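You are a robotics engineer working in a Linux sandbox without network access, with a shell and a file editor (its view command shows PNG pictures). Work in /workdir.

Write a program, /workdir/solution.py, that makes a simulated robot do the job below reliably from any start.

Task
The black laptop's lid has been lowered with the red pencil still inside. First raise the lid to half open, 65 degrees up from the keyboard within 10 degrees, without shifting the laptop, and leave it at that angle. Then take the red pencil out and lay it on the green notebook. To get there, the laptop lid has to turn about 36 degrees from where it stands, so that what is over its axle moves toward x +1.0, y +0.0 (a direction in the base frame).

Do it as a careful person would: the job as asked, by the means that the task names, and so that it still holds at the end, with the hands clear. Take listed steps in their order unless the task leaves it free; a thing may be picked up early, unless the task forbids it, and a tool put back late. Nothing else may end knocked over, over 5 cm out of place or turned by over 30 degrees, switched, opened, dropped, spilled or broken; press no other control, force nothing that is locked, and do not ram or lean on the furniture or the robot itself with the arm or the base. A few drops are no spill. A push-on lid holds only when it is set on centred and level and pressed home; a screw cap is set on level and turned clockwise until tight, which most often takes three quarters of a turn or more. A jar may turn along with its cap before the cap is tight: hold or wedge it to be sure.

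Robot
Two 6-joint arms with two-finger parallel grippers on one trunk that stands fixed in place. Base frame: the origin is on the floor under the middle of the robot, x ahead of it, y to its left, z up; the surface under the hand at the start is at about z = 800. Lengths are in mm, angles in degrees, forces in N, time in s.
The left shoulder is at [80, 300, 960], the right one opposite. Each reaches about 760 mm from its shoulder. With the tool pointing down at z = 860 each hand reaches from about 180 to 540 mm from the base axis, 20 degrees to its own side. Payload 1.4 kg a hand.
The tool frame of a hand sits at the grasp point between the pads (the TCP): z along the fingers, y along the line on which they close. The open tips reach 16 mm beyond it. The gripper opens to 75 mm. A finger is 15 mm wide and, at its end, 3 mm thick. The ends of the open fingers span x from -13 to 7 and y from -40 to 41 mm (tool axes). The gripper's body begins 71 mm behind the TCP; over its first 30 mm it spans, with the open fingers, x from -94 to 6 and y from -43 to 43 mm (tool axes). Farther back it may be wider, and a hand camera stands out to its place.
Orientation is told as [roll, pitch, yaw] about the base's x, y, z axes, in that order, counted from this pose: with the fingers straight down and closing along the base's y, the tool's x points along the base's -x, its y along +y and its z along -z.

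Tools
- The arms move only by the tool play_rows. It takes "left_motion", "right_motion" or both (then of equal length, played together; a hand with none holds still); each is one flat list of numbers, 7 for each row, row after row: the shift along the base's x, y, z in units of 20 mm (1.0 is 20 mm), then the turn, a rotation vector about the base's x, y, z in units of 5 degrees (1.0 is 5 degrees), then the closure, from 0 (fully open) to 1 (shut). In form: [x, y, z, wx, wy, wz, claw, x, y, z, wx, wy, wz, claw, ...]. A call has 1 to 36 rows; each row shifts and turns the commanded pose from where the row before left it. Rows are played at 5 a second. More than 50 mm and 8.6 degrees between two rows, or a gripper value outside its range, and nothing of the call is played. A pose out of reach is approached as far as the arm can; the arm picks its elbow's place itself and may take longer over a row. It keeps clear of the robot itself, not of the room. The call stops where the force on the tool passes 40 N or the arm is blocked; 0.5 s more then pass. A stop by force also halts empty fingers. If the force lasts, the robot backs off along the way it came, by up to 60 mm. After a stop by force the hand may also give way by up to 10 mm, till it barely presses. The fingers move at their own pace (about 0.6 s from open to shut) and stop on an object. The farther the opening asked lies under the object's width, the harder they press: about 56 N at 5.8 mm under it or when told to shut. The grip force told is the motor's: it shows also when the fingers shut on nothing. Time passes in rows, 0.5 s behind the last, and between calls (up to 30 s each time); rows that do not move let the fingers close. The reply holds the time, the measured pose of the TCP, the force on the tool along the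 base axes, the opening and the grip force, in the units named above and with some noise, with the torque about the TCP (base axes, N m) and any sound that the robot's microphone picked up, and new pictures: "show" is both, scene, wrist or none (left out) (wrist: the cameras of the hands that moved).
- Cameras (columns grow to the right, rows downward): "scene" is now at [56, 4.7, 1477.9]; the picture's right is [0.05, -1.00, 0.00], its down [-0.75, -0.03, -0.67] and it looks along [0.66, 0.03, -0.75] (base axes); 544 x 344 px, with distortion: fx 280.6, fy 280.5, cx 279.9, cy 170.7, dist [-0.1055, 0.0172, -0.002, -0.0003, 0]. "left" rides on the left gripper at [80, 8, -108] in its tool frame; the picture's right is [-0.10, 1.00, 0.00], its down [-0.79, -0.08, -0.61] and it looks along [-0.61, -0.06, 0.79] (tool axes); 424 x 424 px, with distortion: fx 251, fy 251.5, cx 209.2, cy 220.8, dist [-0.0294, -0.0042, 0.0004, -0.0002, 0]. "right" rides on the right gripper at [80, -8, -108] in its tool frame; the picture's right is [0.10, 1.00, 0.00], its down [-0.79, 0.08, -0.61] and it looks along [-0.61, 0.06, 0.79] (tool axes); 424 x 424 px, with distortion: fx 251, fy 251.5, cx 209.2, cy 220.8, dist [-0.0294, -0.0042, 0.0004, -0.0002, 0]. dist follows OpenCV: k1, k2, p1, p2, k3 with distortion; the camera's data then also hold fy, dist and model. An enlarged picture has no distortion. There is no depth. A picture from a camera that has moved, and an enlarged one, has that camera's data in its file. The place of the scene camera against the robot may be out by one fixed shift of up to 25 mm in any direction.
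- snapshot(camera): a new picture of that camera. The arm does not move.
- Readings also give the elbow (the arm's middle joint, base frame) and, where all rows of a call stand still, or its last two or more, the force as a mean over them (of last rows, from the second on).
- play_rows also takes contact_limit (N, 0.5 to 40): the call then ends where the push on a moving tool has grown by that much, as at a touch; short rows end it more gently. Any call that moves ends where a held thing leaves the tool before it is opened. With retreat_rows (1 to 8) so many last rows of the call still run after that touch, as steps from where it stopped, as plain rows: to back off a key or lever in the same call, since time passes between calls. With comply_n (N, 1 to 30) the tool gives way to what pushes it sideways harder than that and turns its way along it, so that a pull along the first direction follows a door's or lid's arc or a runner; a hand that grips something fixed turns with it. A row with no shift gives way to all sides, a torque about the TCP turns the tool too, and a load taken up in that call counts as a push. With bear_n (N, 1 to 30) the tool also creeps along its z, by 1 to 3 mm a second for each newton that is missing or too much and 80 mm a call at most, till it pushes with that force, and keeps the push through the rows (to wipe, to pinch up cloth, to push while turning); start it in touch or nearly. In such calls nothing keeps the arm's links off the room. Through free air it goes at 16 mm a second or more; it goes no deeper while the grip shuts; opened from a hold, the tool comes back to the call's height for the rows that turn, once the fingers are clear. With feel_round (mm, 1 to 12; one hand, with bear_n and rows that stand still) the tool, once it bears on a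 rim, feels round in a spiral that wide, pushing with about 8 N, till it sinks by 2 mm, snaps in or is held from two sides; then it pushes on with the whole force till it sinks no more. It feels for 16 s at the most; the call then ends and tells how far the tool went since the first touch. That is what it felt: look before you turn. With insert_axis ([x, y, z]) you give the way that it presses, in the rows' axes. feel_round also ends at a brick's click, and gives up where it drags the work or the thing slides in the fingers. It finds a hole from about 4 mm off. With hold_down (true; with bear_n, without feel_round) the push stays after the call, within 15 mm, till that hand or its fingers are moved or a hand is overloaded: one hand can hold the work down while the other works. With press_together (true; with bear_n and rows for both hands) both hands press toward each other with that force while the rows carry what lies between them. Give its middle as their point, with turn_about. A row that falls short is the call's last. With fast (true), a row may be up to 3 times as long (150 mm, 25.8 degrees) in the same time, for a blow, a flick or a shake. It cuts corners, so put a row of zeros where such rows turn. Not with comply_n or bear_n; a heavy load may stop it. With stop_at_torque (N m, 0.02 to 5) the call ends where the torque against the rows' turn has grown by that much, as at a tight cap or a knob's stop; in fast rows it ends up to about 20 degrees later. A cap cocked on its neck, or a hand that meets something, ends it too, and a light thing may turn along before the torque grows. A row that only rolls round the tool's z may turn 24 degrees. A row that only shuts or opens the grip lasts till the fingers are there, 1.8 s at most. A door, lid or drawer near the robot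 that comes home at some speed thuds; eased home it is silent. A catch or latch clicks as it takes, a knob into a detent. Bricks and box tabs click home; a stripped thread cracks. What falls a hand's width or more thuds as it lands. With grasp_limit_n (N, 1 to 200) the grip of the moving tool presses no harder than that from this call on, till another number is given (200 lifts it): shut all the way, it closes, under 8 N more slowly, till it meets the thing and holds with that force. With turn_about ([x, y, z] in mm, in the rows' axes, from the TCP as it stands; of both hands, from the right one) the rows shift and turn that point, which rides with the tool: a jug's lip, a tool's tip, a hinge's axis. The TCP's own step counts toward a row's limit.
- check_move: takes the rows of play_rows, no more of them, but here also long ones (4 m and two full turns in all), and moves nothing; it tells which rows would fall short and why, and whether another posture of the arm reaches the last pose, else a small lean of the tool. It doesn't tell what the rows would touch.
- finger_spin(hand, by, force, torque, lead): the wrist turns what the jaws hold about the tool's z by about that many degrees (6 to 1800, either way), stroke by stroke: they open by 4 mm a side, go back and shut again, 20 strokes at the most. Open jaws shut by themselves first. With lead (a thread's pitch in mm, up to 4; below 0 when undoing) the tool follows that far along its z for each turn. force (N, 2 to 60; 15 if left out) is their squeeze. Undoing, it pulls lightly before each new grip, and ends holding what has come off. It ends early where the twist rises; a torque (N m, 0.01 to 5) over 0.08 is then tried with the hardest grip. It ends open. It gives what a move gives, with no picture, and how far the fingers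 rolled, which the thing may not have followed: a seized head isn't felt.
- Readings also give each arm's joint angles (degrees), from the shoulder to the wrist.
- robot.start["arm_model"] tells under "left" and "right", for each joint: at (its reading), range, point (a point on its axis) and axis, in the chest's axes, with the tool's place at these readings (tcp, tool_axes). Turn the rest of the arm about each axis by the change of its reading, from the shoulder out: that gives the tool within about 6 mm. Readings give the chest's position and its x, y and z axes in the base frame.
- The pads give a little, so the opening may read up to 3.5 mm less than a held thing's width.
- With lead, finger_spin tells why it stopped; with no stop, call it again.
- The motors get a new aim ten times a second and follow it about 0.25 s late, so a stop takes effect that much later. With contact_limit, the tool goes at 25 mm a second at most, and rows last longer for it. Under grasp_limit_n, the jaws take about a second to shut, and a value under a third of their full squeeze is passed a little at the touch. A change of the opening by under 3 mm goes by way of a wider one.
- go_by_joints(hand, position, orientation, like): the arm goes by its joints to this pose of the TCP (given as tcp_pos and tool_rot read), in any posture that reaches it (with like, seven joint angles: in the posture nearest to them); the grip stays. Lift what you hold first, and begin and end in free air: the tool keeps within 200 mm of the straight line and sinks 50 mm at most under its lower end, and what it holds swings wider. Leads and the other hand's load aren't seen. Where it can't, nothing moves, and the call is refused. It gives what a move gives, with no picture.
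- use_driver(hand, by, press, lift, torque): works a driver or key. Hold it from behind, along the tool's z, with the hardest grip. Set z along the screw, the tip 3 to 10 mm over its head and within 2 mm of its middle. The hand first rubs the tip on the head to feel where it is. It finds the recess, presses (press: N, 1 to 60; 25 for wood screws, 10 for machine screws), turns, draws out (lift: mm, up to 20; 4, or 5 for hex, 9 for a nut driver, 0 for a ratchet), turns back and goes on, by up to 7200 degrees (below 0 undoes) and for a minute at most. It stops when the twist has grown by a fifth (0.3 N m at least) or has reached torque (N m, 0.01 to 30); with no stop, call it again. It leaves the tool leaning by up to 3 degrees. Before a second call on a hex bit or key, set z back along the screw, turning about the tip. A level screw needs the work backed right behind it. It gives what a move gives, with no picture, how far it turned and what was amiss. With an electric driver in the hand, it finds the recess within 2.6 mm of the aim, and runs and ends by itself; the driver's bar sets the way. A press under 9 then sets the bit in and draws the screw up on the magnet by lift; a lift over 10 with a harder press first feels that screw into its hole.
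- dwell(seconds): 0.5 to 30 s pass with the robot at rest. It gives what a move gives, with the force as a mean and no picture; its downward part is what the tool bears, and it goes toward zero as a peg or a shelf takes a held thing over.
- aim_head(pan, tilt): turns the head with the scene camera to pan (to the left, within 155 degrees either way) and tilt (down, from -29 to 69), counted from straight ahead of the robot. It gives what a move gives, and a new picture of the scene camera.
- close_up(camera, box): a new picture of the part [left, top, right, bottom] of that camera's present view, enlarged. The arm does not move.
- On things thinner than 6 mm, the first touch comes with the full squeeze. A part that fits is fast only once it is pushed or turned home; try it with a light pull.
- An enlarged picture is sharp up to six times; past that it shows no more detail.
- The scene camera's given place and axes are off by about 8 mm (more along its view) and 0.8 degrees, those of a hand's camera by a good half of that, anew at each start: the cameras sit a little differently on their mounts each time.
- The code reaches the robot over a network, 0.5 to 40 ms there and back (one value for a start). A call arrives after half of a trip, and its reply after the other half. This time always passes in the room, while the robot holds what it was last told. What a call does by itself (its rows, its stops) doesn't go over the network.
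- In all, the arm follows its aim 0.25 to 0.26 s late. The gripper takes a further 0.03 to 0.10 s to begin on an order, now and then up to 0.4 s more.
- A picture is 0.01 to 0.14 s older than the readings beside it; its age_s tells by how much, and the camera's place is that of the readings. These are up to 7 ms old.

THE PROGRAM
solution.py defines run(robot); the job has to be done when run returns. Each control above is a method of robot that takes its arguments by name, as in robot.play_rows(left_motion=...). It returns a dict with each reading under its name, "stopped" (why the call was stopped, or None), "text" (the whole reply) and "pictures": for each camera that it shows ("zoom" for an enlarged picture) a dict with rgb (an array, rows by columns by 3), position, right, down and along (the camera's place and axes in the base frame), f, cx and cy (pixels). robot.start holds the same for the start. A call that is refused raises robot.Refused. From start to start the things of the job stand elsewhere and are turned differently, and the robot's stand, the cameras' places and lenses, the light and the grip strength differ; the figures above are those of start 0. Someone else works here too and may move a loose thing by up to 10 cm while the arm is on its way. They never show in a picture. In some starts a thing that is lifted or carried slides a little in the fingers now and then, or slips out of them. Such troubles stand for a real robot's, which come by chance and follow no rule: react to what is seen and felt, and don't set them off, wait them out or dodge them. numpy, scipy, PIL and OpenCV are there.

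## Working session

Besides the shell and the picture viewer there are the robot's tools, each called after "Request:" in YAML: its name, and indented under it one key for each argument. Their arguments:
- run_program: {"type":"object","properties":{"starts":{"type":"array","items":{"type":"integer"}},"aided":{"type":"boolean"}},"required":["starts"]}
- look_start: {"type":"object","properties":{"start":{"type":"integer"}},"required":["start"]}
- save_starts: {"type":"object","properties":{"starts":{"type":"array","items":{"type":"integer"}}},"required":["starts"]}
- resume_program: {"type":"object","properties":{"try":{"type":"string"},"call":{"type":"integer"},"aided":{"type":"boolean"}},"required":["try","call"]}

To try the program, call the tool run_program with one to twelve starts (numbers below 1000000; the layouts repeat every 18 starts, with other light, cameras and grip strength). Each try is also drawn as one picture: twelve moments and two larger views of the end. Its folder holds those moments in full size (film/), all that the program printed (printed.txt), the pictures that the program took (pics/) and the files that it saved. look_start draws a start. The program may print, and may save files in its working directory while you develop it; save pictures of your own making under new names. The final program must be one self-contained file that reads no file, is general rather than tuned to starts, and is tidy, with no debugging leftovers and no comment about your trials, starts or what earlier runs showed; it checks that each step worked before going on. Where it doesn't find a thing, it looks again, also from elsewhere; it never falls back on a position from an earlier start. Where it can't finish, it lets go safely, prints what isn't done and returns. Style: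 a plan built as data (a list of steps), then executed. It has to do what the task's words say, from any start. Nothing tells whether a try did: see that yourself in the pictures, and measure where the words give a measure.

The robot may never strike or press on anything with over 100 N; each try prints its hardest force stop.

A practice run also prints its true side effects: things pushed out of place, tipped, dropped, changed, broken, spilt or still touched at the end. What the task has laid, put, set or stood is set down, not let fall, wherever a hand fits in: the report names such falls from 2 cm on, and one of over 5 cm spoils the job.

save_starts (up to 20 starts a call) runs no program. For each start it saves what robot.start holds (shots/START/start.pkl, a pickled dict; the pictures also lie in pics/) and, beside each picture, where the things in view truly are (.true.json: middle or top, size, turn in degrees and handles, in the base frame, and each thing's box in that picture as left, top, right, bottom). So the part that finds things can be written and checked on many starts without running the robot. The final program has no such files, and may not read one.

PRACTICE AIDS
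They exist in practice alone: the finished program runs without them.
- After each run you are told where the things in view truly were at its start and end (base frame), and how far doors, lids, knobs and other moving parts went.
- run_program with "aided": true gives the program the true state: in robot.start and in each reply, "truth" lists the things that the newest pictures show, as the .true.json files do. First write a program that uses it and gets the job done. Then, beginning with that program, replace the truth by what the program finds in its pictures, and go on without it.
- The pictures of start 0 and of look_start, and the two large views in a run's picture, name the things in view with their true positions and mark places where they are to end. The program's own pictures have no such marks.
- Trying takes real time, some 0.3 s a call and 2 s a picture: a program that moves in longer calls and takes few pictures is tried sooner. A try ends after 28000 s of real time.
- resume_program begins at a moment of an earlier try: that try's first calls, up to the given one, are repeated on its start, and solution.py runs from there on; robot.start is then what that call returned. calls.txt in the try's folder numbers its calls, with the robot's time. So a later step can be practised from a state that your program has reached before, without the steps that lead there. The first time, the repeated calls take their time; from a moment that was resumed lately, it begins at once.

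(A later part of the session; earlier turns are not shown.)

```bash
cd /workdir; ls; ls w; cat w/build.sh; cat w/dev.py; cat w/hook_drop.py; cat w/show.py; cat w/sum.py
```

```text
pics
runs
shots
solution.py
start0
w
S.pkl
a.png
b.png
build.sh
camerr.py
core.py
dev.py
ed.py
fing.py
fing2.py
geo.py
hook_drop.py
kin.py
lib0.py
m0.png
m1.png
mont.py
multi.py
reach.py
shape.py
shape2.py
shape3.py
sheet.py
show.py
sum.py
t1.py
t2.py
tab.py
tips.py
x.pkl
cd /workdir
if [ "$1" = final ]; then cp w/core.py solution.py; else (cat w/core.py; if [ -n "$1" ]; then sed "/#HOOK/r w/$1" w/dev.py; else cat w/dev.py; fi) > solution.py; fi
python3 -c "import ast;ast.parse(open('/workdir/solution.py').read())"


# ======== practice-only recorder
import pickle, sys, time, traceback
np.set_printoptions(precision=1, suppress=True, linewidth=220)
_LOG, _REC, _TRUTH = open('log.txt', 'w'), [], {}
def _log(*a): print(*a, file=_LOG, flush=True)
_vinit = View.__init__
def _vi(self, picture, *a, **k):
    _vinit(self, picture, *a, **k); self.picture = picture
View.__init__ = _vi
_match = match
def match(views, scene, things, spread, reach=14.0):
    t0 = time.process_time()
    fitted, seen = _match(views, scene, things, spread, reach)
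    f = sys._getframe(1); tag = f.f_code.co_name
    if tag == 'register': tag = 'reg:' + f.f_back.f_code.co_name.replace('sight_notebook', 'lay')
    _log('M', len(_REC), tag, {k: round(float(v), 2) for k, v in seen.items()}, *[f'{k} {fitted[k]}' for k in spread], round(time.process_time() - t0, 1))
    _REC.append(dict(tag=tag, views=[dict(picture=v.picture, eye=v.eye, axes=v.axes, pivot=v.pivot, opening=v.opening) for v in views], scene=dict(scene), things=things, spread=spread, reach=reach, fitted=fitted, seen=seen, truth=dict(_TRUTH)))
    return fitted, seen
_play = Hand.play
def _pl(self, steps, rest=2, **o):
    f = sys._getframe(1); names = []
    while f and f.f_code.co_name != 'run': names.append(f.f_code.co_name); f = f.f_back
    before = self.tip
    try: _play(self, steps, rest, **o)
    finally:
        for x in self.reply.get('truth', []): _TRUTH[x['name']] = x
        _log('P', self.side[0], '<'.join(n for n in names if n not in ('follow', 'nudge')), self.reply['t'], 'cmd', sum((s for s, _ in steps), np.zeros(3)), 'got', self.tip - before, 'tip', self.tip,
             'rpy', Rotation.from_matrix(self.axes @ TOOL_DOWN).as_euler('xyz', degrees=True), 'F', self.read('ft_force'), 'op', self.read('opening'), self.reply['stopped'] or '')
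Hand.play = _pl
_cg = Job.choose_grip
def _cg2(self):
    g = _cg(self); _log('G', g.hand.side, g[1:], self.scene); return g
Job.choose_grip = _cg2
#HOOK
_run = run
def run(robot):
    try: _run(robot)
    except Exception: print(traceback.format_exc()[-900:])
    pickle.dump(_REC, open('rec.pkl', 'wb'))
_lay, _state = Job.lay_pencil, {'n': 0}
def _lay2(self):
    rng = np.random.default_rng(int(abs(self.robot.start['left_tcp_pos'][0] * 1000 + self.scene['laptop'][1] * 77)) + _state['n'])
    _state['n'] += 1
    grip = self.grips[-1]; hand = grip.hand
    if _state['n'] <= 2:
        _, (tip, axes) = self.choose_place(grip)
        s = rng.uniform(.1, .8) if _state['n'] == 1 else rng.uniform(0, 1)
        at = hand.tip + s * (tip - hand.tip); ax = turn(rng.normal() * 15 * Z) @ turn(s * turn_between(hand.axes, axes)) @ hand.axes
        self.carry(hand, at, ax)
        hand.open_to(12); hand.closure = 1; hand.play([], rest=4)
        raise Setback(f'TEST drop at {to_local(self.scene["laptop"], hand.tip)}')
    _lay(self)
Job.lay_pencil = _lay2
PLAN[:] = [s._replace(action=_lay2) if s.action is _lay else s for s in PLAN]
import sys,pickle,glob;sys.path.insert(0,'/workdir/w')
from core import *
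from t1 import draw
from sheet import sheet
np.set_printoptions(precision=1,suppress=True,linewidth=200)
def view(d):
    v=View(d['picture']).placed(d['eye'],d['axes'],d['pivot']);v.opening=d['opening'];return v
def rec(run): return pickle.load(open(glob.glob(f'/workdir/runs/{run}/rec.pkl')[0],'rb'))
if __name__=='__main__':
    ims=[]
    for a in sys.argv[3:]:
        run,ids=a.split(':');R=rec(run)
        for i in map(int,ids.split(',')):
            r=R[i];d=r['views'][-1];ims.append((f"{run} {i} {r['tag']}",draw(d['picture'],view(d),r['fitted'],r['things'],2)))
    sheet(ims,int(sys.argv[1]),int(sys.argv[2]))
import sys,glob,re,pickle,numpy as np
np.set_printoptions(precision=1,suppress=True,linewidth=200)
for pat in sys.argv[1:]:
  for d in sorted(glob.glob(f'/workdir/runs/{pat}*'),key=lambda d:(d.split('_')[0],int(d.split('start')[1]))):
    L=open(d+'/log.txt').read().splitlines();R=pickle.load(open(d+'/rec.pkl','rb'))
    print('==',d.split('/')[-1],'')
    print('  lid',[round(float(r['fitted']['lid'][0]),1) for r in R if r['tag']=='measure_lid' and r['spread']['laptop'][0]==0],
      'G',[re.sub(r' \{.*','',l[2:]) for l in L if l[0]=='G'],'fing',[round(float(r['seen']['fingers']),2) for r in R if r['tag']=='find_fingertips'])
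    print('  reg',' '.join(f"{i}:{r['tag'][4]}"+'/'.join(str(int(100*v)) for v in r['seen'].values())+f"({np.linalg.norm(r['fitted']['camera'][:3]):.1f},{np.linalg.norm(r['fitted']['camera'][3:]):.0f})" for i,r in enumerate(R) if r['tag'][:3]=='reg'))
    for k in('touch_down<take','touch_down<set'):
        z=[re.search(r'tip \[(.*?)\]',l).group(1).split()[2] for l in L if k in l]
        print('  ',k[11:],' '.join(f'{float(v)-800:.1f}' for v in z),end=' | ')
    print('op',[l.split('op ')[-1].strip() for l in L if 'open_to<take' in l][1::2])
```

```bash
cd /workdir; sed -n 1,420p w/core.py
```

```text
"""Raise the laptop's lid to half open, then lay the red pencil on the green notebook.

Things are found by matching the outlines of simple solids to the pictures. The head camera
fixes the frame of the scene; each hand camera ties its arm's readings to that frame again
close to the work. Lengths are in mm, angles in degrees.
"""
import copy
import itertools
from collections import namedtuple

import cv2
import numpy as np
from scipy.ndimage import gaussian_filter1d, map_coordinates
from scipy.spatial import ConvexHull
from scipy.spatial.transform import Rotation

X, Y, Z = np.eye(3)

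# Heights, and the sizes of the things.
TABLE = 800.0
HINGE = TABLE + 29
DECK = TABLE + 31
COVER = TABLE + 13
LAPTOP_DEPTH, LAPTOP_HALF = 243.0, 187.0
NOTEBOOK_HALF = np.array([73.0, 105.0])
PENCIL_HALF, PENCIL_RADIUS, SHAFT_SIZE = 86.0, 4.0, (130, 8)
# Keys and touchpad as (x from, x to, half width), counted from the middle of the hinge.
CONTROLS = ((-152, -20, 166), (-238, -160, 49))

# The job.
LID_START, LID_GOAL, LID_TOLERANCE = 29.0, 65.0, 10.0
WORK_AREA = ((150, 950), (-600, 600))
HEAD_AIMS = ((0, 55), (18, 58), (-18, 58), (0, 42))
PUSH_RADIUS = 220.0
CARRY_HEIGHT = 26.0
GRIP_OPENING = 24.0
MOST_SETBACKS = 8

# How unsure a hand's pose is (three turns, three shifts) after a long, a middling and a short move.
FAR, NEAR, CLOSE = (4, 4, 4, 18, 18, 18), (2.5, 2.5, 2.5, 8, 8, 8), (0.8, 0.8, 0.8, 3, 3, 3)

# Where the hand stops to look on its way to the pencil, and how unsure it is there of itself and of the pencil.
Look = namedtuple("Look", "back height steeper hand_spread pencil_spread")
LOOKS = (Look(70, 135, 10, FAR, 8), Look(20, 60, 0, NEAR, 4), Look(0, 22, 0, CLOSE, 2))

# The hands, in their tool frames.
TOOL_DOWN = np.diag([-1.0, 1.0, -1.0])
TIP = np.array([7.0, 0.0, 16.0])
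TIP_ALLOWANCE = 3.0
FULL_OPENING = 75.0
ELBOW, LEAST_BEND = 3, 24.0


class Setback(Exception):
    """A step did not have its effect."""


# ---------------------------------------------------------------- geometry

def unit(vectors):
    return vectors / np.linalg.norm(vectors, axis=-1, keepdims=True)


def turn(vector):
    return cv2.Rodrigues(np.radians(np.asarray(vector, float)))[0]


def turn_between(axes, goal):
    return Rotation.from_matrix(goal @ axes.T).as_rotvec(degrees=True)


def wrap(angle, period=360.0):
    return (angle + period / 2) % period - period / 2


def to_local(pose, points):
    """Points as seen from a thing that lies flat at pose = (x, y, yaw)."""
    return (points - [pose[0], pose[1], 0]) @ turn(pose[2] * Z)


def from_local(pose, points):
    return points @ turn(pose[2] * Z).T + [pose[0], pose[1], 0]


def corners(xs, ys, zs):
    return np.array(list(itertools.product(xs, ys, zs)), float)


class Solid:
    """A convex body. Its outline is sampled every `grain` mm, where `shown` holds."""

    def __init__(self, points, grain, shown=None):
        hull = ConvexHull(points)
        self.points, self.planes, self.grain, self.shown = points, hull.equations, grain, shown
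        self.edges = np.array([(face, other, *np.delete(hull.simplices[face], k))
                               for face, others in enumerate(hull.neighbors)
                               for k, other in enumerate(others) if face < other])

    def outline(self, eye):
        """Points of the outline as seen from eye, and the outward direction at each."""
        facing = self.planes[:, :3] @ eye + self.planes[:, 3] > 0
        edges = self.edges[facing[self.edges[:, 0]] != facing[self.edges[:, 1]]]
        a, b = self.points[edges[:, 2]], self.points[edges[:, 3]]
        outward = unit(np.cross(a - eye, b - eye))
        outward *= np.sign(np.sum(outward * (a - self.points.mean(0)), 1))[:, None]
        counts = (np.linalg.norm(b - a, axis=1) / self.grain + 0.66).astype(int)
        edge = np.repeat(np.arange(len(counts)), counts)
        share = (np.arange(len(edge)) - (np.cumsum(counts) - counts)[edge] + 0.5) / counts[edge]
        points = a[edge] + (b - a)[edge] * share[:, None]
        keep = self.shown(points) if self.shown else slice(None)
        return points[keep], outward[edge][keep]

    def gap(self, points):
        """About how far the points lie outside the body."""
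        return (points @ self.planes[:, :3].T + self.planes[:, 3]).max(-1)

    def in_line(self, eye, points, margin=2.0):
        """Whether the lines of sight through the points meet the body."""
        height = self.planes[:, :3] @ eye + self.planes[:, 3] - margin
        rate = (points - eye) @ self.planes[:, :3].T
        at = -height / np.where(np.abs(rate) < 1e-9, 1e-9, rate)
        return np.where(rate < 0, at, 0).max(1) < np.where(rate > 0, at, np.inf).min(1)


def slab(ends, half, layers):
    """A plate with round corners; ends are (x, corner radius), layers (z, inset)."""
    points = []
    for (z, inset), (sx, (x, radius)), sy, angle in itertools.product(
            layers, zip((-1, 1), ends), (-1, 1), np.radians([0, 30, 60, 90])):
        r = max(radius - inset, 0.5)
        points.append([x + sx * (r * np.cos(angle) - r - inset),
                       sy * (half - inset - r + r * np.sin(angle)), z])
    return Solid(np.array(points), 7.0)


def rod(start, end):
    ring = PENCIL_RADIUS * np.exp(1j * np.radians(np.arange(0, 360, 30)))
    return Solid(np.array([[x, c.real, c.imag] for x in (start, end) for c in ring]), 4.0)


def finger(side):
    points = np.vstack([corners((-3.9, 7), (0, 2.5), [16]), corners((-21.3, 8.1), (-0.3, 5.6), [-6])])
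    return Solid(points * [1, side, 1], 1.4, shown=lambda outline: outline[:, 2] > -3)


BASE = slab(((-LAPTOP_DEPTH, 16), (1, 9)), LAPTOP_HALF, ((-30, 11), (-13.6, 0), (0, 0), (3, 1)))
LID = slab(((-238.3, 13), (-3.3, 5)), 186.1, ((6.3, 0), (13.3, 0)))
SCREEN = Solid(corners((-212.6, -22.3), (-172.8, 172.8), (6.3, 6.4)), 7.0)
NOTEBOOK = Solid(corners((-73, 73), (-105, 105), (-7, 0)), 7.0)
SHAFT, ERASER = rod(-58, 72.7), rod(-PENCIL_HALF, -74)
FINGERS = {side: finger(side) for side in (-1, 1)}


class Part(namedtuple("Part", "thing solid tone axes origin")):
    """A solid at its place; `tone` is what sets it off from its background."""

    def local(self, points):
        return (points - self.origin) @ self.axes

    def world(self, points):
        return points @ self.axes.T + self.origin


def pencil_axes(pencil):
    """Axes (x toward the point) and middle of a pencil at (x, y, yaw, z, slope)."""
    x, y, yaw, z, slope = pencil
    return turn(yaw * Z) @ turn(-slope * Y), np.array([x, y, z])


def parts_of(scene):
    """The solids of a scene, which maps each thing's name to the numbers of its pose."""
    parts = []
    if "laptop" in scene:
        x, y, yaw = scene["laptop"]
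        base, hinge = turn(yaw * Z), np.array([x, y, HINGE])
        lid = base @ turn(scene["lid"][0] * Y)
        parts += [Part("laptop", BASE, "dark", base, hinge), Part("lid", LID, "dark", lid, hinge),
                  Part("lid", SCREEN, "light", lid, hinge)]
    if "notebook" in scene:
        x, y, yaw = scene["notebook"]
        parts.append(Part("notebook", NOTEBOOK, "green", turn(yaw * Z), np.array([x, y, COVER])))
    if "pencil" in scene:
        place = pencil_axes(scene["pencil"])
        parts += [Part("pencil", SHAFT, "red", *place), Part("eraser", ERASER, "red", *place)]
    if "fingers" in scene:
        parts += [Part("fingers", solid, "dull", np.eye(3), side * scene["fingers"][0] / 2 * Y)
                  for side, solid in FINGERS.items()]
    return parts


def surface_under(scene, points):
    """The height of what lies under the points: laptop, notebook or table."""
    height = np.full(len(points), TABLE)
    if "notebook" in scene:
        height[(np.abs(to_local(scene["notebook"], points)[:, :2]) < NOTEBOOK_HALF).all(1)] = COVER
    x, y, _ = to_local(scene["laptop"], points).T
    height[(-LAPTOP_DEPTH < x) & (x < 0) & (np.abs(y) < LAPTOP_HALF)] = DECK
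    return height


def resting_pencil(scene, x, y, yaw):
    """The pose in which a pencil over (x, y) rests on what is under it."""
    along = np.linspace(-PENCIL_HALF, PENCIL_HALF, 44)
    ground = surface_under(scene, from_local((x, y, yaw), along[:, None] * X))
    slopes = np.arange(-25, 25.1, 0.5)
    heights = (ground - np.tan(np.radians(slopes))[:, None] * along).max(1)
    best = np.argmin(heights + 0.01 * np.abs(slopes))
    return np.array([x, y, yaw, heights[best] + PENCIL_RADIUS, slopes[best]])


# ---------------------------------------------------------------- pictures

class View:
    """A picture with its camera. For a hand's camera, `opening` tells what the fingers hide."""

    def __init__(self, picture, opening=None):
        self.eye = self.pivot = np.array(picture["position"], float)
        u, _, vt = np.linalg.svd(np.column_stack([picture["right"], picture["down"], picture["along"]]))
        self.axes, self.opening = u @ vt, opening
        self.focal = np.array([picture["f"], picture.get("fy", picture["f"])])
        self.centre = np.array([picture["cx"], picture["cy"]])
        self.distortion = picture.get("dist", np.zeros(5))
        rgb = picture["rgb"].astype(np.float32) + 1
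        self.size = np.array(rgb.shape[1::-1])
        grey = rgb.mean(2)
        rgb /= np.median(rgb[grey >= np.percentile(grey, 70)], axis=0)
        red, green, blue = np.moveaxis(rgb, 2, 0)
        total = rgb.sum(2) + 0.3
        light = np.log(rgb.mean(2) + 0.15)
        self.tones = {"light": light, "dark": -light, "dull": -np.log(rgb.max(2) + 0.15),
                      "red": 3 * (red - green) / total, "green": (4 * green - 2 * red - 2 * blue) / total}

    def placed(self, eye, axes, pivot):
        view = copy.copy(self)
        view.eye, view.axes, view.pivot = eye, axes, pivot
        return view

    def moved(self, change):
        """The view with its camera turned about the pivot by change[:3], shifted by change[3:]."""
        rotation, pivot = turn(change[:3]), self.pivot + change[3:]
        return self.placed(pivot + rotation @ (self.eye - self.pivot), rotation @ self.axes, pivot)

    def pixels(self, points):
        seen = (points - self.eye) @ self.axes
        x, y = np.moveaxis(seen[..., :2] / np.maximum(seen[..., 2:], 1e-3), -1, 0)
        k1, k2, p1, p2, _ = self.distortion
        r2 = np.minimum(x * x + y * y, 2.5)
        scale = 1 + k1 * r2 + k2 * r2 * r2
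        return np.stack([x * scale + 2 * p1 * x * y + p2 * (r2 + 2 * x * x),
                         y * scale + 2 * p2 * x * y + p1 * (r2 + 2 * y * y)], -1) * self.focal + self.centre

    def shows(self, points):
        pixels = self.pixels(points)
        shown = ((pixels > 4) & (pixels < self.size - 5)).all(-1) & ((points - self.eye) @ self.axes[:, 2] > 20)
        if self.opening is not None:
            aside, below = np.abs(pixels[..., 0] - self.size[0] / 2), pixels[..., 1] - 170
            shown &= (below < 0) | ((below < 130) & (aside > 25 + 0.9 * self.opening + 0.75 * below))
        return shown

    def tone_at(self, tone, pixels):
        return map_coordinates(self.tones[tone], [pixels[..., 1], pixels[..., 0]], order=1, mode="nearest")


def find_patch(views, tone, level, size):
    """The pose (x, y, yaw) of the likeliest rectangle of this size and tone on a level plane."""
    cell = min(5.0, min(size) / 4)
    xs, ys = np.meshgrid(*(np.arange(*ends, cell) for ends in WORK_AREA))
    grid = np.stack([xs, ys, np.full_like(xs, level)], -1)
    strength = np.max([np.where(view.shows(grid), view.tone_at(tone, view.pixels(grid)), -np.inf)
                       for view in views], axis=0)
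    votes = np.clip(strength / 0.4 - 1, -1, 1) * np.isfinite(strength)
    half, rim = np.array(size) / 2, min(25.0, min(size))
    count = int(np.linalg.norm(half + rim) / cell)
    offsets = np.stack(np.meshgrid(*[cell * np.arange(-count, count + 1)] * 2), -1)
    found = []
    for yaw in range(-90, 90, 4):
        outside = (np.abs(offsets @ turn(yaw * Z)[:2, :2]) - half).max(-1)
        inner, ring = outside <= 0, (outside > 0) & (outside < rim)
        scores = cv2.filter2D(votes, -1, inner / inner.sum(), borderType=cv2.BORDER_CONSTANT)
        scores -= cv2.filter2D(votes, -1, ring / ring.sum(), borderType=cv2.BORDER_CONSTANT).clip(min=-0.8) / 2
        best = np.unravel_index(scores.argmax(), scores.shape)
        found.append((scores[best], xs[best], ys[best], yaw))
    return np.array(max(found)[1:])


class Outline:
    """The visible outline points of some things in some views, for one guess of the scene."""

    Run = namedtuple("Run", "view index part points pixels normals probe")

    def __init__(self, views, scene, things):
        parts, self.runs = parts_of(scene), []
        for view, (index, part) in itertools.product(views, enumerate(parts)):
            if part.thing not in things:
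                continue
            seen = view.moved(scene["camera"])
            eye = part.local(seen.eye)
            if part.solid is SCREEN and eye[2] > -25:
                continue
            local, outward = part.solid.outline(eye)
            points = part.world(local)
            keep = seen.shows(points)
            for other in parts:
                if part.tone == other.tone == "dark" and other is not part:
                    keep &= ~other.solid.in_line(other.local(seen.eye), other.local(points))
            if keep.any():
                pixels = seen.pixels(points[keep])
                probe = seen.pixels(part.world(local + 0.7 * part.solid.grain * outward)[keep]) - pixels
                self.runs.append(self.Run(view, index, part, local[keep], pixels, unit(probe), probe))

    def stacked(self, field):
        return np.vstack([getattr(run, field) for run in self.runs])

    def pixels(self, scene):
        parts = parts_of(scene)
        return np.vstack([run.view.moved(scene["camera"]).pixels(parts[run.index].world(run.points))
                          for run in self.runs])

    def contrast(self, shifts):
        """How well the outline parts thing from background, for each set of pixel shifts."""
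        total, first = 0, 0
        for run in self.runs:
            pixels = run.pixels[::2] + shifts[:, first:first + len(run.pixels):2]
            inside, outside = (run.view.tone_at(run.part.tone, pixels + sign * run.probe[::2]) for sign in (-1, 1))
            total += np.clip(inside - outside, -0.7, 0.7).sum(1)
            first += len(run.pixels)
        return total

    def edges(self, reach):
        """For each point the way to the picture's edge along its normal, and that edge's weight."""
        steps = np.arange(-reach - 2, reach + 2.01, 0.5)
        profiles = []
        for run in self.runs:
            line = run.pixels[:, None] + run.normals[:, None] * steps[:, None]
            aside = run.normals[:, None, ::-1] * [1.5, -1.5]
            profiles.append(np.mean([run.view.tone_at(run.part.tone, line + k * aside) for k in (-1, 0, 1)], 0))
        fall = -2 * gaussian_filter1d(np.vstack(profiles), 1.5, axis=1, order=1)
        best = 4 + (fall * np.exp(-0.5 * (steps / reach) ** 2))[:, 4:-4].argmax(1)
        before, peak, after = (fall[np.arange(len(best)), best + k] for k in (-1, 0, 1))
        real = (peak >= before) & (peak >= after) & (peak > 0.02)
        between = 0.25 * (before - after) / np.minimum(before - 2 * peak + after, -1e-9)
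        return steps[best] + between * real, np.clip(peak / 0.1, 0, 1) ** 2 * real

    def support(self):
        """For each thing, whether each of its outline points lies on an edge."""
        if not self.runs:
            return {}
        offsets, weights = self.edges(3)
        owners = np.concatenate([[run.part.thing] * len(run.pixels) for run in self.runs])
        on_edge = (np.abs(offsets) < 2) & (weights > 0.1)
        return {str(thing): on_edge[owners == thing] for thing in set(owners)}


def match(views, scene, things, spread, reach=14.0):
    """Fit the scene's numbers, each unsure by its spread, to the outlines of these things.

    Returns the fitted scene and, for each thing, the share of its outline that was seen.
    """
    scene = {"camera": np.zeros(6), **scene}
    free = [(name, k, size) for name, sizes in spread.items() for k, size in enumerate(sizes) if size]
    identity = np.eye(len(free))

    def changed(change):
        result = {name: np.array(numbers, float) for name, numbers in scene.items()}
        for (name, k, size), value in zip(free, change):
            result[name][k] += size * value
        return result

    def linearised(change):
        outline = Outline(views, changed(change), things)
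        if not outline.runs:
            return None, None
        moved = np.stack([outline.pixels(changed(change + 1e-3 * step)) for step in identity], -1)
        return outline, (moved - outline.stacked("pixels")[..., None]) / 1e-3

    def refined(change, reaches):
        for way in reaches:
            outline, slopes = linearised(change)
            if outline is None:
                break
            offsets, weights = outline.edges(way)
            slopes = np.einsum("nik,ni->nk", slopes, outline.stacked("normals"))
            step = 0 * change
            for _ in range(5):
                robust = 0.3 * weights / (1 + ((offsets - slopes @ step) / max(0.7, way / 4)) ** 2)
                step = np.linalg.solve(slopes.T @ (slopes * robust[:, None]) + identity,
                                       slopes.T @ (robust * offsets) - change)
            change = change + step
        return change

    def merit(change):
        support = Outline(views, changed(change), things).support()
        return sum(hits.sum() for hits in support.values()) - change @ change / 2

    starts = [np.zeros(len(free))]
    outline, slopes = linearised(starts[0])
    if outline is not None:
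        guesses = np.random.default_rng(0).normal(size=(3000, len(free)))
        contrast = outline.contrast(np.moveaxis(slopes @ guesses.T, 2, 0))
        starts += list(guesses[np.argsort(-contrast)[:5]])
    reaches = np.maximum(reach * np.array([1, 0.7, 0.5, 0.35, 0.25]), 2.5)
    best = max((refined(start, reaches) for start in starts), key=merit)
    fitted = changed(refined(best, (3, 2.5, 2.5)))
    support = Outline(views, fitted, things).support()
    return fitted, {thing: support[thing].sum() / max(len(support[thing]), 15) if thing in support else 0.0
                    for thing in things}


# ---------------------------------------------------------------- hands

HAND_HULL = np.vstack([corners((-21, 8), (-18, 18), [-6]), corners((-50, 8), (-32, 32), [-35]),
                       corners((-94, 6), (-43, 43), (-71, -101)), corners((-45, 45), (-45, 45), [-190]),
                       corners((64, 96), (-24, 24), (-92, -124))])


def attitude(pitch, heading, spin=0.0):
    """Tool axes with the fingers leaning by pitch from straight down toward the heading."""
    return turn(heading * Z) @ turn(-pitch * Y) @ TOOL_DOWN @ turn(spin * Z)
```

```bash
cd /workdir; sed -n 420,900p w/core.py
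```

```text
def clearance(scene, tip, axes):
    """The room that the hand, apart from its fingertips, has at this pose."""
    points = tip + (HAND_HULL - TIP) @ axes.T
    lid = next(part for part in parts_of(scene) if part.solid is LID)
    return min((points[:, 2] - surface_under(scene, points)).min(), LID.gap(lid.local(points)).min())


class Hand:
    """One arm. Poses are (fingertip, tool axes) in the frame of the scene."""

    def __init__(self, robot, side):
        self.robot, self.side, self.sign = robot, side, 1 if side == "left" else -1
        self.reply, self.closure, self.parked = robot.start, 0.0, False
        self.mount = np.zeros(3)                          # the camera's offset from its given place
        self.tilt, self.shift = np.eye(3), np.zeros(3)    # from the readings to the scene's frame

    def read(self, name):
        return np.array(self.reply[f"{self.side}_{name}"], float)

    @property
    def read_axes(self):
        return Rotation.from_euler("xyz", self.read("tool_rot"), degrees=True).as_matrix() @ TOOL_DOWN

    @property
    def axes(self):
        return self.tilt @ self.read_axes

    @property
    def tip(self):
        return self.read("tcp_pos") + self.read_axes @ TIP + self.shift

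    @property
    def holding(self):
        return self.closure == 1 and self.read("opening") > 3

    def check_hold(self):
        if not self.holding:
            raise Setback("the pencil is not in the fingers")

    def correct(self, change):
        self.tilt, self.shift = turn(change[:3]) @ self.tilt, self.shift + change[3:]

    def play(self, steps, rest=2, **options):
        """Play (shift, turn) steps, then stand still for some rows."""
        rows = [[*shift / 20, *rotation / 5, self.closure] for shift, rotation in steps]
        rows += [[0] * 6 + [self.closure]] * rest
        for first in range(0, len(rows), 36):
            motion = [float(value) for row in rows[first:first + 36] for value in row]
            self.reply = self.robot.play_rows(**{f"{self.side}_motion": motion}, **options)
            if self.reply["stopped"]:
                raise Setback(f"the {self.side} arm stopped: {self.reply['stopped']}")

    def follow(self, path, pace):
        """Add the steps between the poses of a path to the command, `pace` mm to a row."""
        self.parked, steps = False, []
        for (tip, axes), (next_tip, next_axes) in zip(path, path[1:]):
            shift = next_tip - tip - (next_axes - axes) @ TIP
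            rotation = self.tilt.T @ turn_between(axes, next_axes)
            count = int(max(np.linalg.norm(shift) / pace, np.linalg.norm(rotation) / 6)) + 1
            steps += [(shift / count, rotation / count)] * count
        self.play(steps)

    def nudge(self, shift, pace=10.0):
        self.follow([(self.tip, self.axes), (self.tip + shift, self.axes)], pace)

    def go(self, tip, axes, pace=40.0, within=8.0, via=()):
        """Go to a pose, and make up for what the soft arm falls short of it."""
        for _ in range(3):
            self.follow([(self.tip, self.axes), *via, (tip, axes)], pace)
            via = ()
            miss = np.linalg.norm(tip - self.tip)
            if miss < within:
                return
        if miss > 25:
            raise Setback(f"the {self.side} hand ends {miss:.0f} mm from its aim")

    def open_to(self, opening):
        self.closure = 1 - opening / FULL_OPENING
        self.play([], rest=4)

    def park(self):
        self.go(np.array([220, 470 * self.sign, TABLE + 150]), attitude(0, 25 * self.sign), within=25)
        self.parked = True

    def touch_down(self, point, press):
        """Lower the fingertips in small steps to a point of a surface.

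        They bear on it when the hand has stayed `press` mm behind its command.
        """
        goal, stalled = point + TIP_ALLOWANCE * Z, 0.0
        for _ in range(40):
            height = self.tip[2] - goal[2]
            if height < -0.6 * press or stalled > press + 2.5 * np.clip(height - 1, 0, 5):
                break
            drop = np.clip(height / 3, 2, 5)
            aside = (goal - self.tip) * [0.5, 0.5, 0] * (height > 2)
            self.nudge(aside - drop * Z, pace=2.5)
            sunk = height - (self.tip[2] - goal[2])
            stalled = 0.0 if sunk > 0.6 * drop else stalled + drop - sunk
        if stalled > press + 2:
            self.nudge((stalled - press) * Z)
        if height > 5.5:
            raise Setback(f"the fingers meet something {height:.0f} mm too high")

    def tool_view(self):
        """The view of the hand's camera in the last reply, in the tool frame."""
        view, axes = View(self.reply["pictures"][self.side]), self.read_axes
        return view.placed((view.eye - self.read("tcp_pos")) @ axes + self.mount, axes.T @ view.axes, TIP)

    def look(self):
        """A new view of the hand's camera, in the frame of the scene."""
        self.play([], show="wrist")
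        view = self.tool_view()
        view.opening = self.read("opening")
        return view.placed(self.tip + self.axes @ (view.eye - TIP), self.axes @ view.axes, self.tip)

    def find_fingertips(self):
        """Draw the open hand back, and tell from its own fingertips where its camera sits."""
        views = []
        for shift in ([-50, 0, 10], [0, 40 * self.sign, 20], [0, 40 * self.sign, 20], [0, 0, 40]):
            self.nudge(np.array(shift, float), pace=30)
            self.play([], show="wrist")
            views = views[-1:] + [self.tool_view()]
            fitted, seen = match(views, {"fingers": [self.read("opening")]}, ["fingers"],
                                 {"camera": (0, 0, 0, 5, 5, 5)}, reach=5)
            if len(views) > 1 and seen["fingers"] > 0.6:
                self.mount = self.mount + fitted["camera"][3:]
                return
        raise Setback(f"the {self.side} camera does not show its fingertips")

    def margin(self, tip, axes):
        """The degrees that the joints keep from their limits at a pose; below 0 it is out of reach."""
        start = self.robot.start
        model = {name: np.array(value, float) for name, value in start["arm_model"][self.side].items()}
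        chest = np.array(start["chest axes"])
        goal, goal_axes = chest @ (tip - self.shift - axes @ TIP - start["chest position"]), chest @ axes
        angles = model["at"].copy()
        for _ in range(20):
            rotation, shift, lines = np.eye(3), np.zeros(3), []
            for point, axis, angle in zip(model["point"], model["axis"], angles - model["at"]):
                lines.append((rotation @ point + shift, rotation @ axis))
                rotation = rotation @ turn(axis * angle)
                shift = lines[-1][0] - rotation @ point
            tcp = rotation @ model["tcp"] + shift
            miss = np.r_[goal - tcp, 3 * turn_between(rotation @ model["tool_axes"].T, goal_axes)]
            if np.linalg.norm(miss) < 0.5:
                break
            points, directions = np.array(lines).transpose(1, 0, 2)
            slopes = np.hstack([np.radians(np.cross(directions, tcp - points)), 3 * directions])
            angles += np.linalg.solve(slopes @ slopes.T + 0.1 * np.eye(len(angles)), slopes @ miss).clip(-20, 20)
        low, high = model["range"].T
        low[ELBOW] = LEAST_BEND
        return np.minimum(angles - low, high - angles)[high > low].min() - np.linalg.norm(miss)


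# ---------------------------------------------------------------- the job

class Grip(namedtuple("Grip", "hand along way pitch")):
    """The hand takes the pencil `along` mm from its middle, facing its point (way 1) or eraser (-1)."""

    def pose(self, pencil):
        """The hand's pose with the fingertips level with the pencil's underside."""
        axes, middle = pencil_axes(pencil)
        return (middle + axes @ [self.along, 0, -PENCIL_RADIUS],
                axes @ attitude(self.pitch, 0 if self.way > 0 else 180))

    def look_pose(self, pencil, look):
        tip, axes = self.pose(pencil)
        return tip - look.back * unit(axes[:, 2] * [1, 1, 0]) + look.height * Z, axes @ turn(look.steeper * Y)


def on_controls(scene, tip, axes, margin=5.0):
    """Whether open fingertips at this pose would come down on a key or the touchpad."""
    x, y, _ = to_local(scene["laptop"], tip + np.outer((-15, 0, 15), axes[:, 1])).T
    return any(((first - margin < x) & (x < last + margin) & (np.abs(y) < half + margin)).any()
               for first, last, half in CONTROLS)


class Job:
    """What is known of the scene, and the steps that work on it."""

    def __init__(self, robot):
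        self.robot, self.scene, self.grips = robot, {}, []
        self.hands = [Hand(robot, side) for side in ("left", "right")]
        self.head_error, self.head_view, self.laptop_home = np.zeros(6), None, None

    # Looking

    def head_views(self):
        """Views of the head camera: first the usual one, then from other aims."""
        for pan, tilt in HEAD_AIMS:
            self.head_view = View(self.robot.aim_head(pan=pan, tilt=tilt)["pictures"]["scene"])
            yield self.head_view.moved(self.head_error)

    def close_up(self, points):
        """An enlarged view of the head camera round these points."""
        pixels, size = self.head_view.moved(self.head_error).pixels(points), self.head_view.size
        low = np.clip(pixels.min(0) - 10, 0, size - 40)
        high = np.clip(pixels.max(0) + 10, low + 40, size)
        reply = self.robot.close_up(camera="scene", box=[int(value) for value in (*low, *high)])
        return View(reply["pictures"]["zoom"]).moved(self.head_error)

    def laptop_close_up(self, laptop):
        points = np.vstack([corners((-260, 10), (-200, 200), [TABLE]), corners([-70], (-200, 200), [HINGE + 230])])
        return self.close_up(from_local(laptop, points))

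    def flat_close_up(self, pose, half):
        return self.close_up(np.array([pose[0], pose[1], 0]) + corners((-half, half), (-half, half), [COVER]))

    def adopt(self, fitted, *names):
        self.scene.update({name: fitted[name] for name in names})

    def register(self, hand, view, things, spread, guesses=({},)):
        """Tie the hand to the scene by its view, if the first of the things shows well in it."""
        fits = [match([view], {**self.scene, **guess}, things, spread) for guess in guesses]
        fitted, seen = max(fits, key=lambda fit: fit[1][things[0]])
        if seen[things[0]] < 0.45:
            return False
        hand.correct(fitted["camera"])
        self.adopt(fitted, *(name for name in spread if name != "camera"))
        return True

    def measure_lid(self, guesses, laptop_spread):
        """Update the lid's angle and the laptop's place from the head camera; False if they don't show."""
        view = self.laptop_close_up(self.scene["laptop"])
        fits = [match([view], {**self.scene, "lid": [guess]}, ["laptop", "lid"],
                      {"lid": [8], "laptop": laptop_spread}) for guess in guesses]
        fitted, seen = max(fits, key=lambda fit: fit[1]["lid"])
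        if seen["lid"] < 0.45:
            return False
        self.adopt(fitted, "laptop", "lid")
        return True

    def find_notebook(self):
        for view in self.head_views():
            guess = find_patch([view], "green", COVER, 2 * NOTEBOOK_HALF)
            fitted, seen = match([self.flat_close_up(guess, 140)], {"notebook": guess}, ["notebook"],
                                 {"notebook": (8, 8, 4)})
            if seen["notebook"] > 0.5:
                return self.adopt(fitted, "notebook")
        raise Setback("the notebook is not to be seen")

    def fit_pencil(self, view):
        """Update the pencil's pose from the reddest streak in a head view; False if that is no pencil."""
        view, fits = self.flat_close_up(find_patch([view], "red", COVER, SHAFT_SIZE), 120), []
        for level in (DECK, COVER, TABLE):
            x, y, yaw = find_patch([view], "red", level + PENCIL_RADIUS, SHAFT_SIZE)
            for heading in (yaw, yaw + 180):
                middle = from_local((x, y, heading), -SHAFT.points.mean(0))
                pencil = resting_pencil(self.scene, *middle[:2], heading)
                if abs(pencil[3] - PENCIL_RADIUS - level) < 10:
                    fitted, seen = match([view], {"pencil": pencil}, ["pencil", "eraser"],
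                                         {"pencil": (4, 4, 2, 0, 0)}, reach=6)
                    if seen["pencil"] > 0.55:
                        fits.append((sum(seen.values()), *fitted["pencil"][:3]))
        if fits:
            self.scene["pencil"] = resting_pencil(self.scene, *max(fits)[1:])
        return bool(fits)

    def find_pencil(self):
        nearby = np.vstack([from_local(self.scene["laptop"], corners((-330, 0), (-200, 250), [TABLE])),
                            from_local(self.scene["notebook"], corners((-130, 130), (-130, 130), [TABLE]))])
        if not any(self.fit_pencil(self.close_up(nearby)) or self.fit_pencil(view) for view in self.head_views()):
            raise Setback("the pencil is not to be seen")

    # Choosing

    def ease(self, hand, tip, axes):
        """A score for a pose: 25 if the arm has ample reach and room, minus infinity if it has none."""
        room = 3 * clearance(self.scene, tip, axes)
        score = min(25, room, hand.margin(tip, axes)) if room > 0 else 0
        return score if score > 0 else -np.inf

    def choose_place(self, grip):
        """The score and pose of the best way to lay the pencil lengthwise on the notebook's middle."""
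        x, y, yaw = self.scene["notebook"]
        options = []
        for askew in range(-180, 180, 15):
            tip, axes = grip.pose((x, y, yaw + 90 + askew, COVER + PENCIL_RADIUS, 0))
            if axes[0, 2] > -0.2:
                flaws = 0.004 * wrap(askew, 180) ** 2 + 0.03 * np.linalg.norm(turn_between(attitude(grip.pitch, 0), axes))
                options.append((self.ease(grip.hand, tip, axes) - flaws, (tip, axes)))
        return max(options, key=lambda option: option[0])

    def choose_grip(self):
        """The grip near the pencil's middle, off the controls, that best suits taking and laying it."""
        pencil, options = self.scene["pencil"], []
        for hand, pitch in itertools.product(self.hands, (42, 30, 20)):
            laying, _ = self.choose_place(Grip(hand, 0, 1, pitch))
            for along, way in itertools.product((-8, 10, -28, 30, -48, 50, -68), (1, -1)):
                grip = Grip(hand, along, way, pitch)
                poses = [grip.pose(pencil)] + [grip.look_pose(pencil, look) for look in LOOKS[:2]]
                flaws = 0.2 * abs(along) + 0.3 * (42 - pitch) + 30 * on_controls(self.scene, *poses[0])
                flaws += sum(4 * (tried.hand is hand) + 4 * (tried == grip) for tried in self.grips)
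                options.append((laying + min(self.ease(hand, *pose) for pose in poses) - flaws, grip))
        score, grip = max(options, key=lambda option: option[0])
        if score == -np.inf:
            raise Setback("no hand can take the pencil and reach the notebook with it")
        return grip

    # Steps

    def clear_view(self):
        for hand in self.hands:
            hand.find_fingertips()
            hand.park()

    def find_laptop(self):
        things, camera = ["laptop", "lid"], (0.8, 0.8, 0, 0, 0, 15)
        for view in self.head_views():
            patch = find_patch([view], "dark", DECK, (260, 400))
            guess = {"laptop": [*from_local(patch, 125 * X)[:2], patch[2]], "lid": [LID_START]}
            spread = {"laptop": (20, 20, 6), "lid": [4], "camera": camera}
            rough, _ = match([view], guess, things, spread, reach=8)
            fitted, seen = match([self.laptop_close_up(rough["laptop"])], rough, things,
                                 {**spread, "laptop": (6, 6, 1.5)}, reach=8)
            if min(seen.values()) > 0.55:
                self.adopt(fitted, *things)
                self.head_error, self.laptop_home = fitted["camera"], fitted["laptop"]
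                return
        raise Setback("the laptop is not to be seen")

    def survey_laptop(self):
        guesses = (self.scene["lid"][0], LID_START + 10, LID_GOAL - 10)
        if not any(self.measure_lid(guesses, (5, 5, 1.5)) for _ in self.head_views()):
            raise Setback("the lid is not to be seen")

    def raise_lid(self):
        """Slide the shut fingers under the lid's edge and lead it up along its arc."""
        laptop = self.scene["laptop"]
        hand = self.hands[0 if laptop[1] > 0 else 1]
        axes = attitude(75, laptop[2], 90 * hand.sign)

        def on_arc(angle):
            return from_local(laptop, turn(angle * Y) @ [-PUSH_RADIUS, 20 * hand.sign, 0] + HINGE * Z)

        def sweep(first, last):
            hand.follow([(on_arc(angle), axes) for angle in np.linspace(first, last, 8)], pace=6)

        angle = self.scene["lid"][0] - 7
        outside = on_arc(angle) - 50 * axes[:, 2]
        hand.open_to(0)
        hand.go(from_local(laptop, np.array([-330, 20 * hand.sign, HINGE + 240])), attitude(25, laptop[2]))
        if not self.register(hand, hand.look(), ["laptop", "lid"], {"camera": FAR}):
            raise Setback("the hand's camera does not show the laptop")
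        for other in self.hands:
            other.shift = hand.shift
        hand.go(outside, axes)
        if not self.register(hand, hand.look(), ["lid", "laptop"], {"camera": NEAR}):
            raise Setback("the hand's camera does not show the lid")
        hand.go(outside, axes)
        hand.go(on_arc(angle), axes, pace=15)
        goal = LID_GOAL - 6
        while goal > angle + 1:
            sweep(angle, goal)
            angle = goal
            x, _, z = to_local(laptop, hand.tip)
            if not self.measure_lid([np.degrees(np.arctan2(z - HINGE, -x))], (0, 0, 0)):
                break
            goal = min(angle + 0.65 * (LID_GOAL - self.scene["lid"][0]), LID_GOAL + 12)
        sweep(angle, angle - 12)
        hand.nudge(-90 * turn(laptop[2] * Z)[:, 0], pace=30)
        hand.park()

    def check_lid(self):
        self.survey_laptop()
        angle = self.scene["lid"][0]
        if abs(angle - LID_GOAL) > LID_TOLERANCE - 3:
            raise Setback(f"the lid stands at {angle:.0f} degrees")

    def take_pencil(self):
        """Close in on the pencil, looking at each height, and pinch it where it lies."""
        grip = self.choose_grip()
        self.grips.append(grip)
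        hand = grip.hand
        hand.open_to(GRIP_OPENING)
        for look in LOOKS:
            hand.go(*grip.look_pose(self.scene["pencil"], look), pace=look.height / 3, within=max(3, look.height / 10))
            spread = {"camera": look.hand_spread, "pencil": (look.pencil_spread, look.pencil_spread, 1.5, 0, 0)}
            if not self.register(hand, hand.look(), ["pencil", "eraser", "laptop", "lid", "notebook"], spread):
                raise Setback("the pencil is not where it was seen")
        tip, axes = grip.pose(self.scene["pencil"])
        hand.go(tip + 14 * Z, axes, pace=5, within=3)
        if on_controls(self.scene, tip, axes):
            hand.touch_down(tip + 1.5 * Z, press=0)
        else:
            hand.touch_down(tip, press=6)
        hand.open_to(0)
        hand.check_hold()
        hand.go(hand.tip + CARRY_HEIGHT * Z, axes, pace=6, within=6)
        hand.check_hold()

    def carry(self, hand, tip, axes):
        """Take the pencil to above this pose, just high enough to clear what is still to pass."""
        shares = np.linspace(0, 1, 9)
        tips = hand.tip + shares[:, None] * (tip - hand.tip)
        attitudes = [turn(share * turn_between(hand.axes, axes)) @ hand.axes for share in shares]
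        ground = []
        for at, (_, across, _) in zip(tips, np.transpose(attitudes, (0, 2, 1))):
            swept = corners(np.arange(-120, 121, 30), (-25, 25), [0]) @ [np.cross(across, Z), across, Z]
            ground.append(surface_under(self.scene, at + swept).max())
        tips[:, 2] = np.maximum.accumulate(ground[::-1])[::-1] + CARRY_HEIGHT
        hand.go(tips[-1], axes, pace=15, within=6, via=list(zip(tips, attitudes))[:-1])
        hand.check_hold()

    def sight_notebook(self, hand):
        """Find the notebook anew from above it; False if only its rough place could be told."""
        own, head = hand.look(), next(self.head_views())
        places = [find_patch(views, "green", COVER, 2 * NOTEBOOK_HALF) for views in ([head], [head, own])]
        if self.register(hand, own, ["notebook", "laptop", "lid"], {"camera": NEAR, "notebook": (8, 8, 4)},
                         [{}] + [{"notebook": place} for place in places]):
            return True
        self.scene["notebook"] = places[-1]
        return False

    def lay_pencil(self):
        """Carry the pencil over the notebook, see that it is still there, and set the pencil down."""
        grip, sighted = self.grips[-1], False
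        hand = grip.hand
        for _ in range(5):
            score, (tip, axes) = self.choose_place(grip)
            if score == -np.inf:
                raise Setback("the notebook is out of this hand's reach")
            if sighted and np.linalg.norm([*(tip - hand.tip)[:2], *turn_between(hand.axes, axes)]) < 35:
                break
            self.carry(hand, tip, axes)
            sighted = self.sight_notebook(hand)
        else:
            raise Setback("the notebook is not where it was seen")
        hand.go(tip + 14 * Z, axes, pace=6, within=5)
        hand.check_hold()
        self.set_down(hand, tip)
        hand.park()

    def set_down(self, hand, point):
        try:
            hand.touch_down(point, press=2.5)
        finally:
            hand.open_to(GRIP_OPENING)
            hand.nudge(50 * Z)

    def check_pencil(self):
        self.find_notebook()
        self.find_pencil()
        axes, middle = pencil_axes(self.scene["pencil"])
        ends = to_local(self.scene["notebook"], middle + np.outer((-0.7, 0.7), PENCIL_HALF * axes[:, 0]))
        if (np.abs(ends[:, :2]) > NOTEBOOK_HALF).any():
            raise Setback("the pencil does not lie well on the notebook")

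    def check_laptop(self):
        self.check_lid()
        moved = np.linalg.norm((self.scene["laptop"] - self.laptop_home)[:2])
        if moved > 10:
            raise Setback(f"the laptop has shifted by {moved:.0f} mm")

    def withdraw(self):
        """Set down what is held, back the hands out the way they point, and park them."""
        for hand in self.hands:
            moves = [lambda: hand.nudge(-60 * hand.axes[:, 2], pace=15), hand.park]
            if hand.holding:
                ground = surface_under(self.scene, hand.tip[None])[0]
                moves.insert(0, lambda: self.set_down(hand, np.array([*hand.tip[:2], ground])))
            for move in [] if hand.parked else moves:
                try:
                    move()
                except (Setback, self.robot.Refused) as trouble:
                    print(f"While withdrawing: {trouble}")


Step = namedtuple("Step", "name action retry_from")

PLAN = [
    Step("clear the view", Job.clear_view, None),
    Step("find the laptop", Job.find_laptop, "find the laptop"),
    Step("measure the lid", Job.survey_laptop, "measure the lid"),
    Step("raise the lid", Job.raise_lid, "measure the lid"),
    Step("check the lid", Job.check_lid, "raise the lid"),
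    Step("find the notebook", Job.find_notebook, "find the notebook"),
    Step("find the pencil", Job.find_pencil, "find the notebook"),
    Step("take the pencil", Job.take_pencil, "find the notebook"),
```

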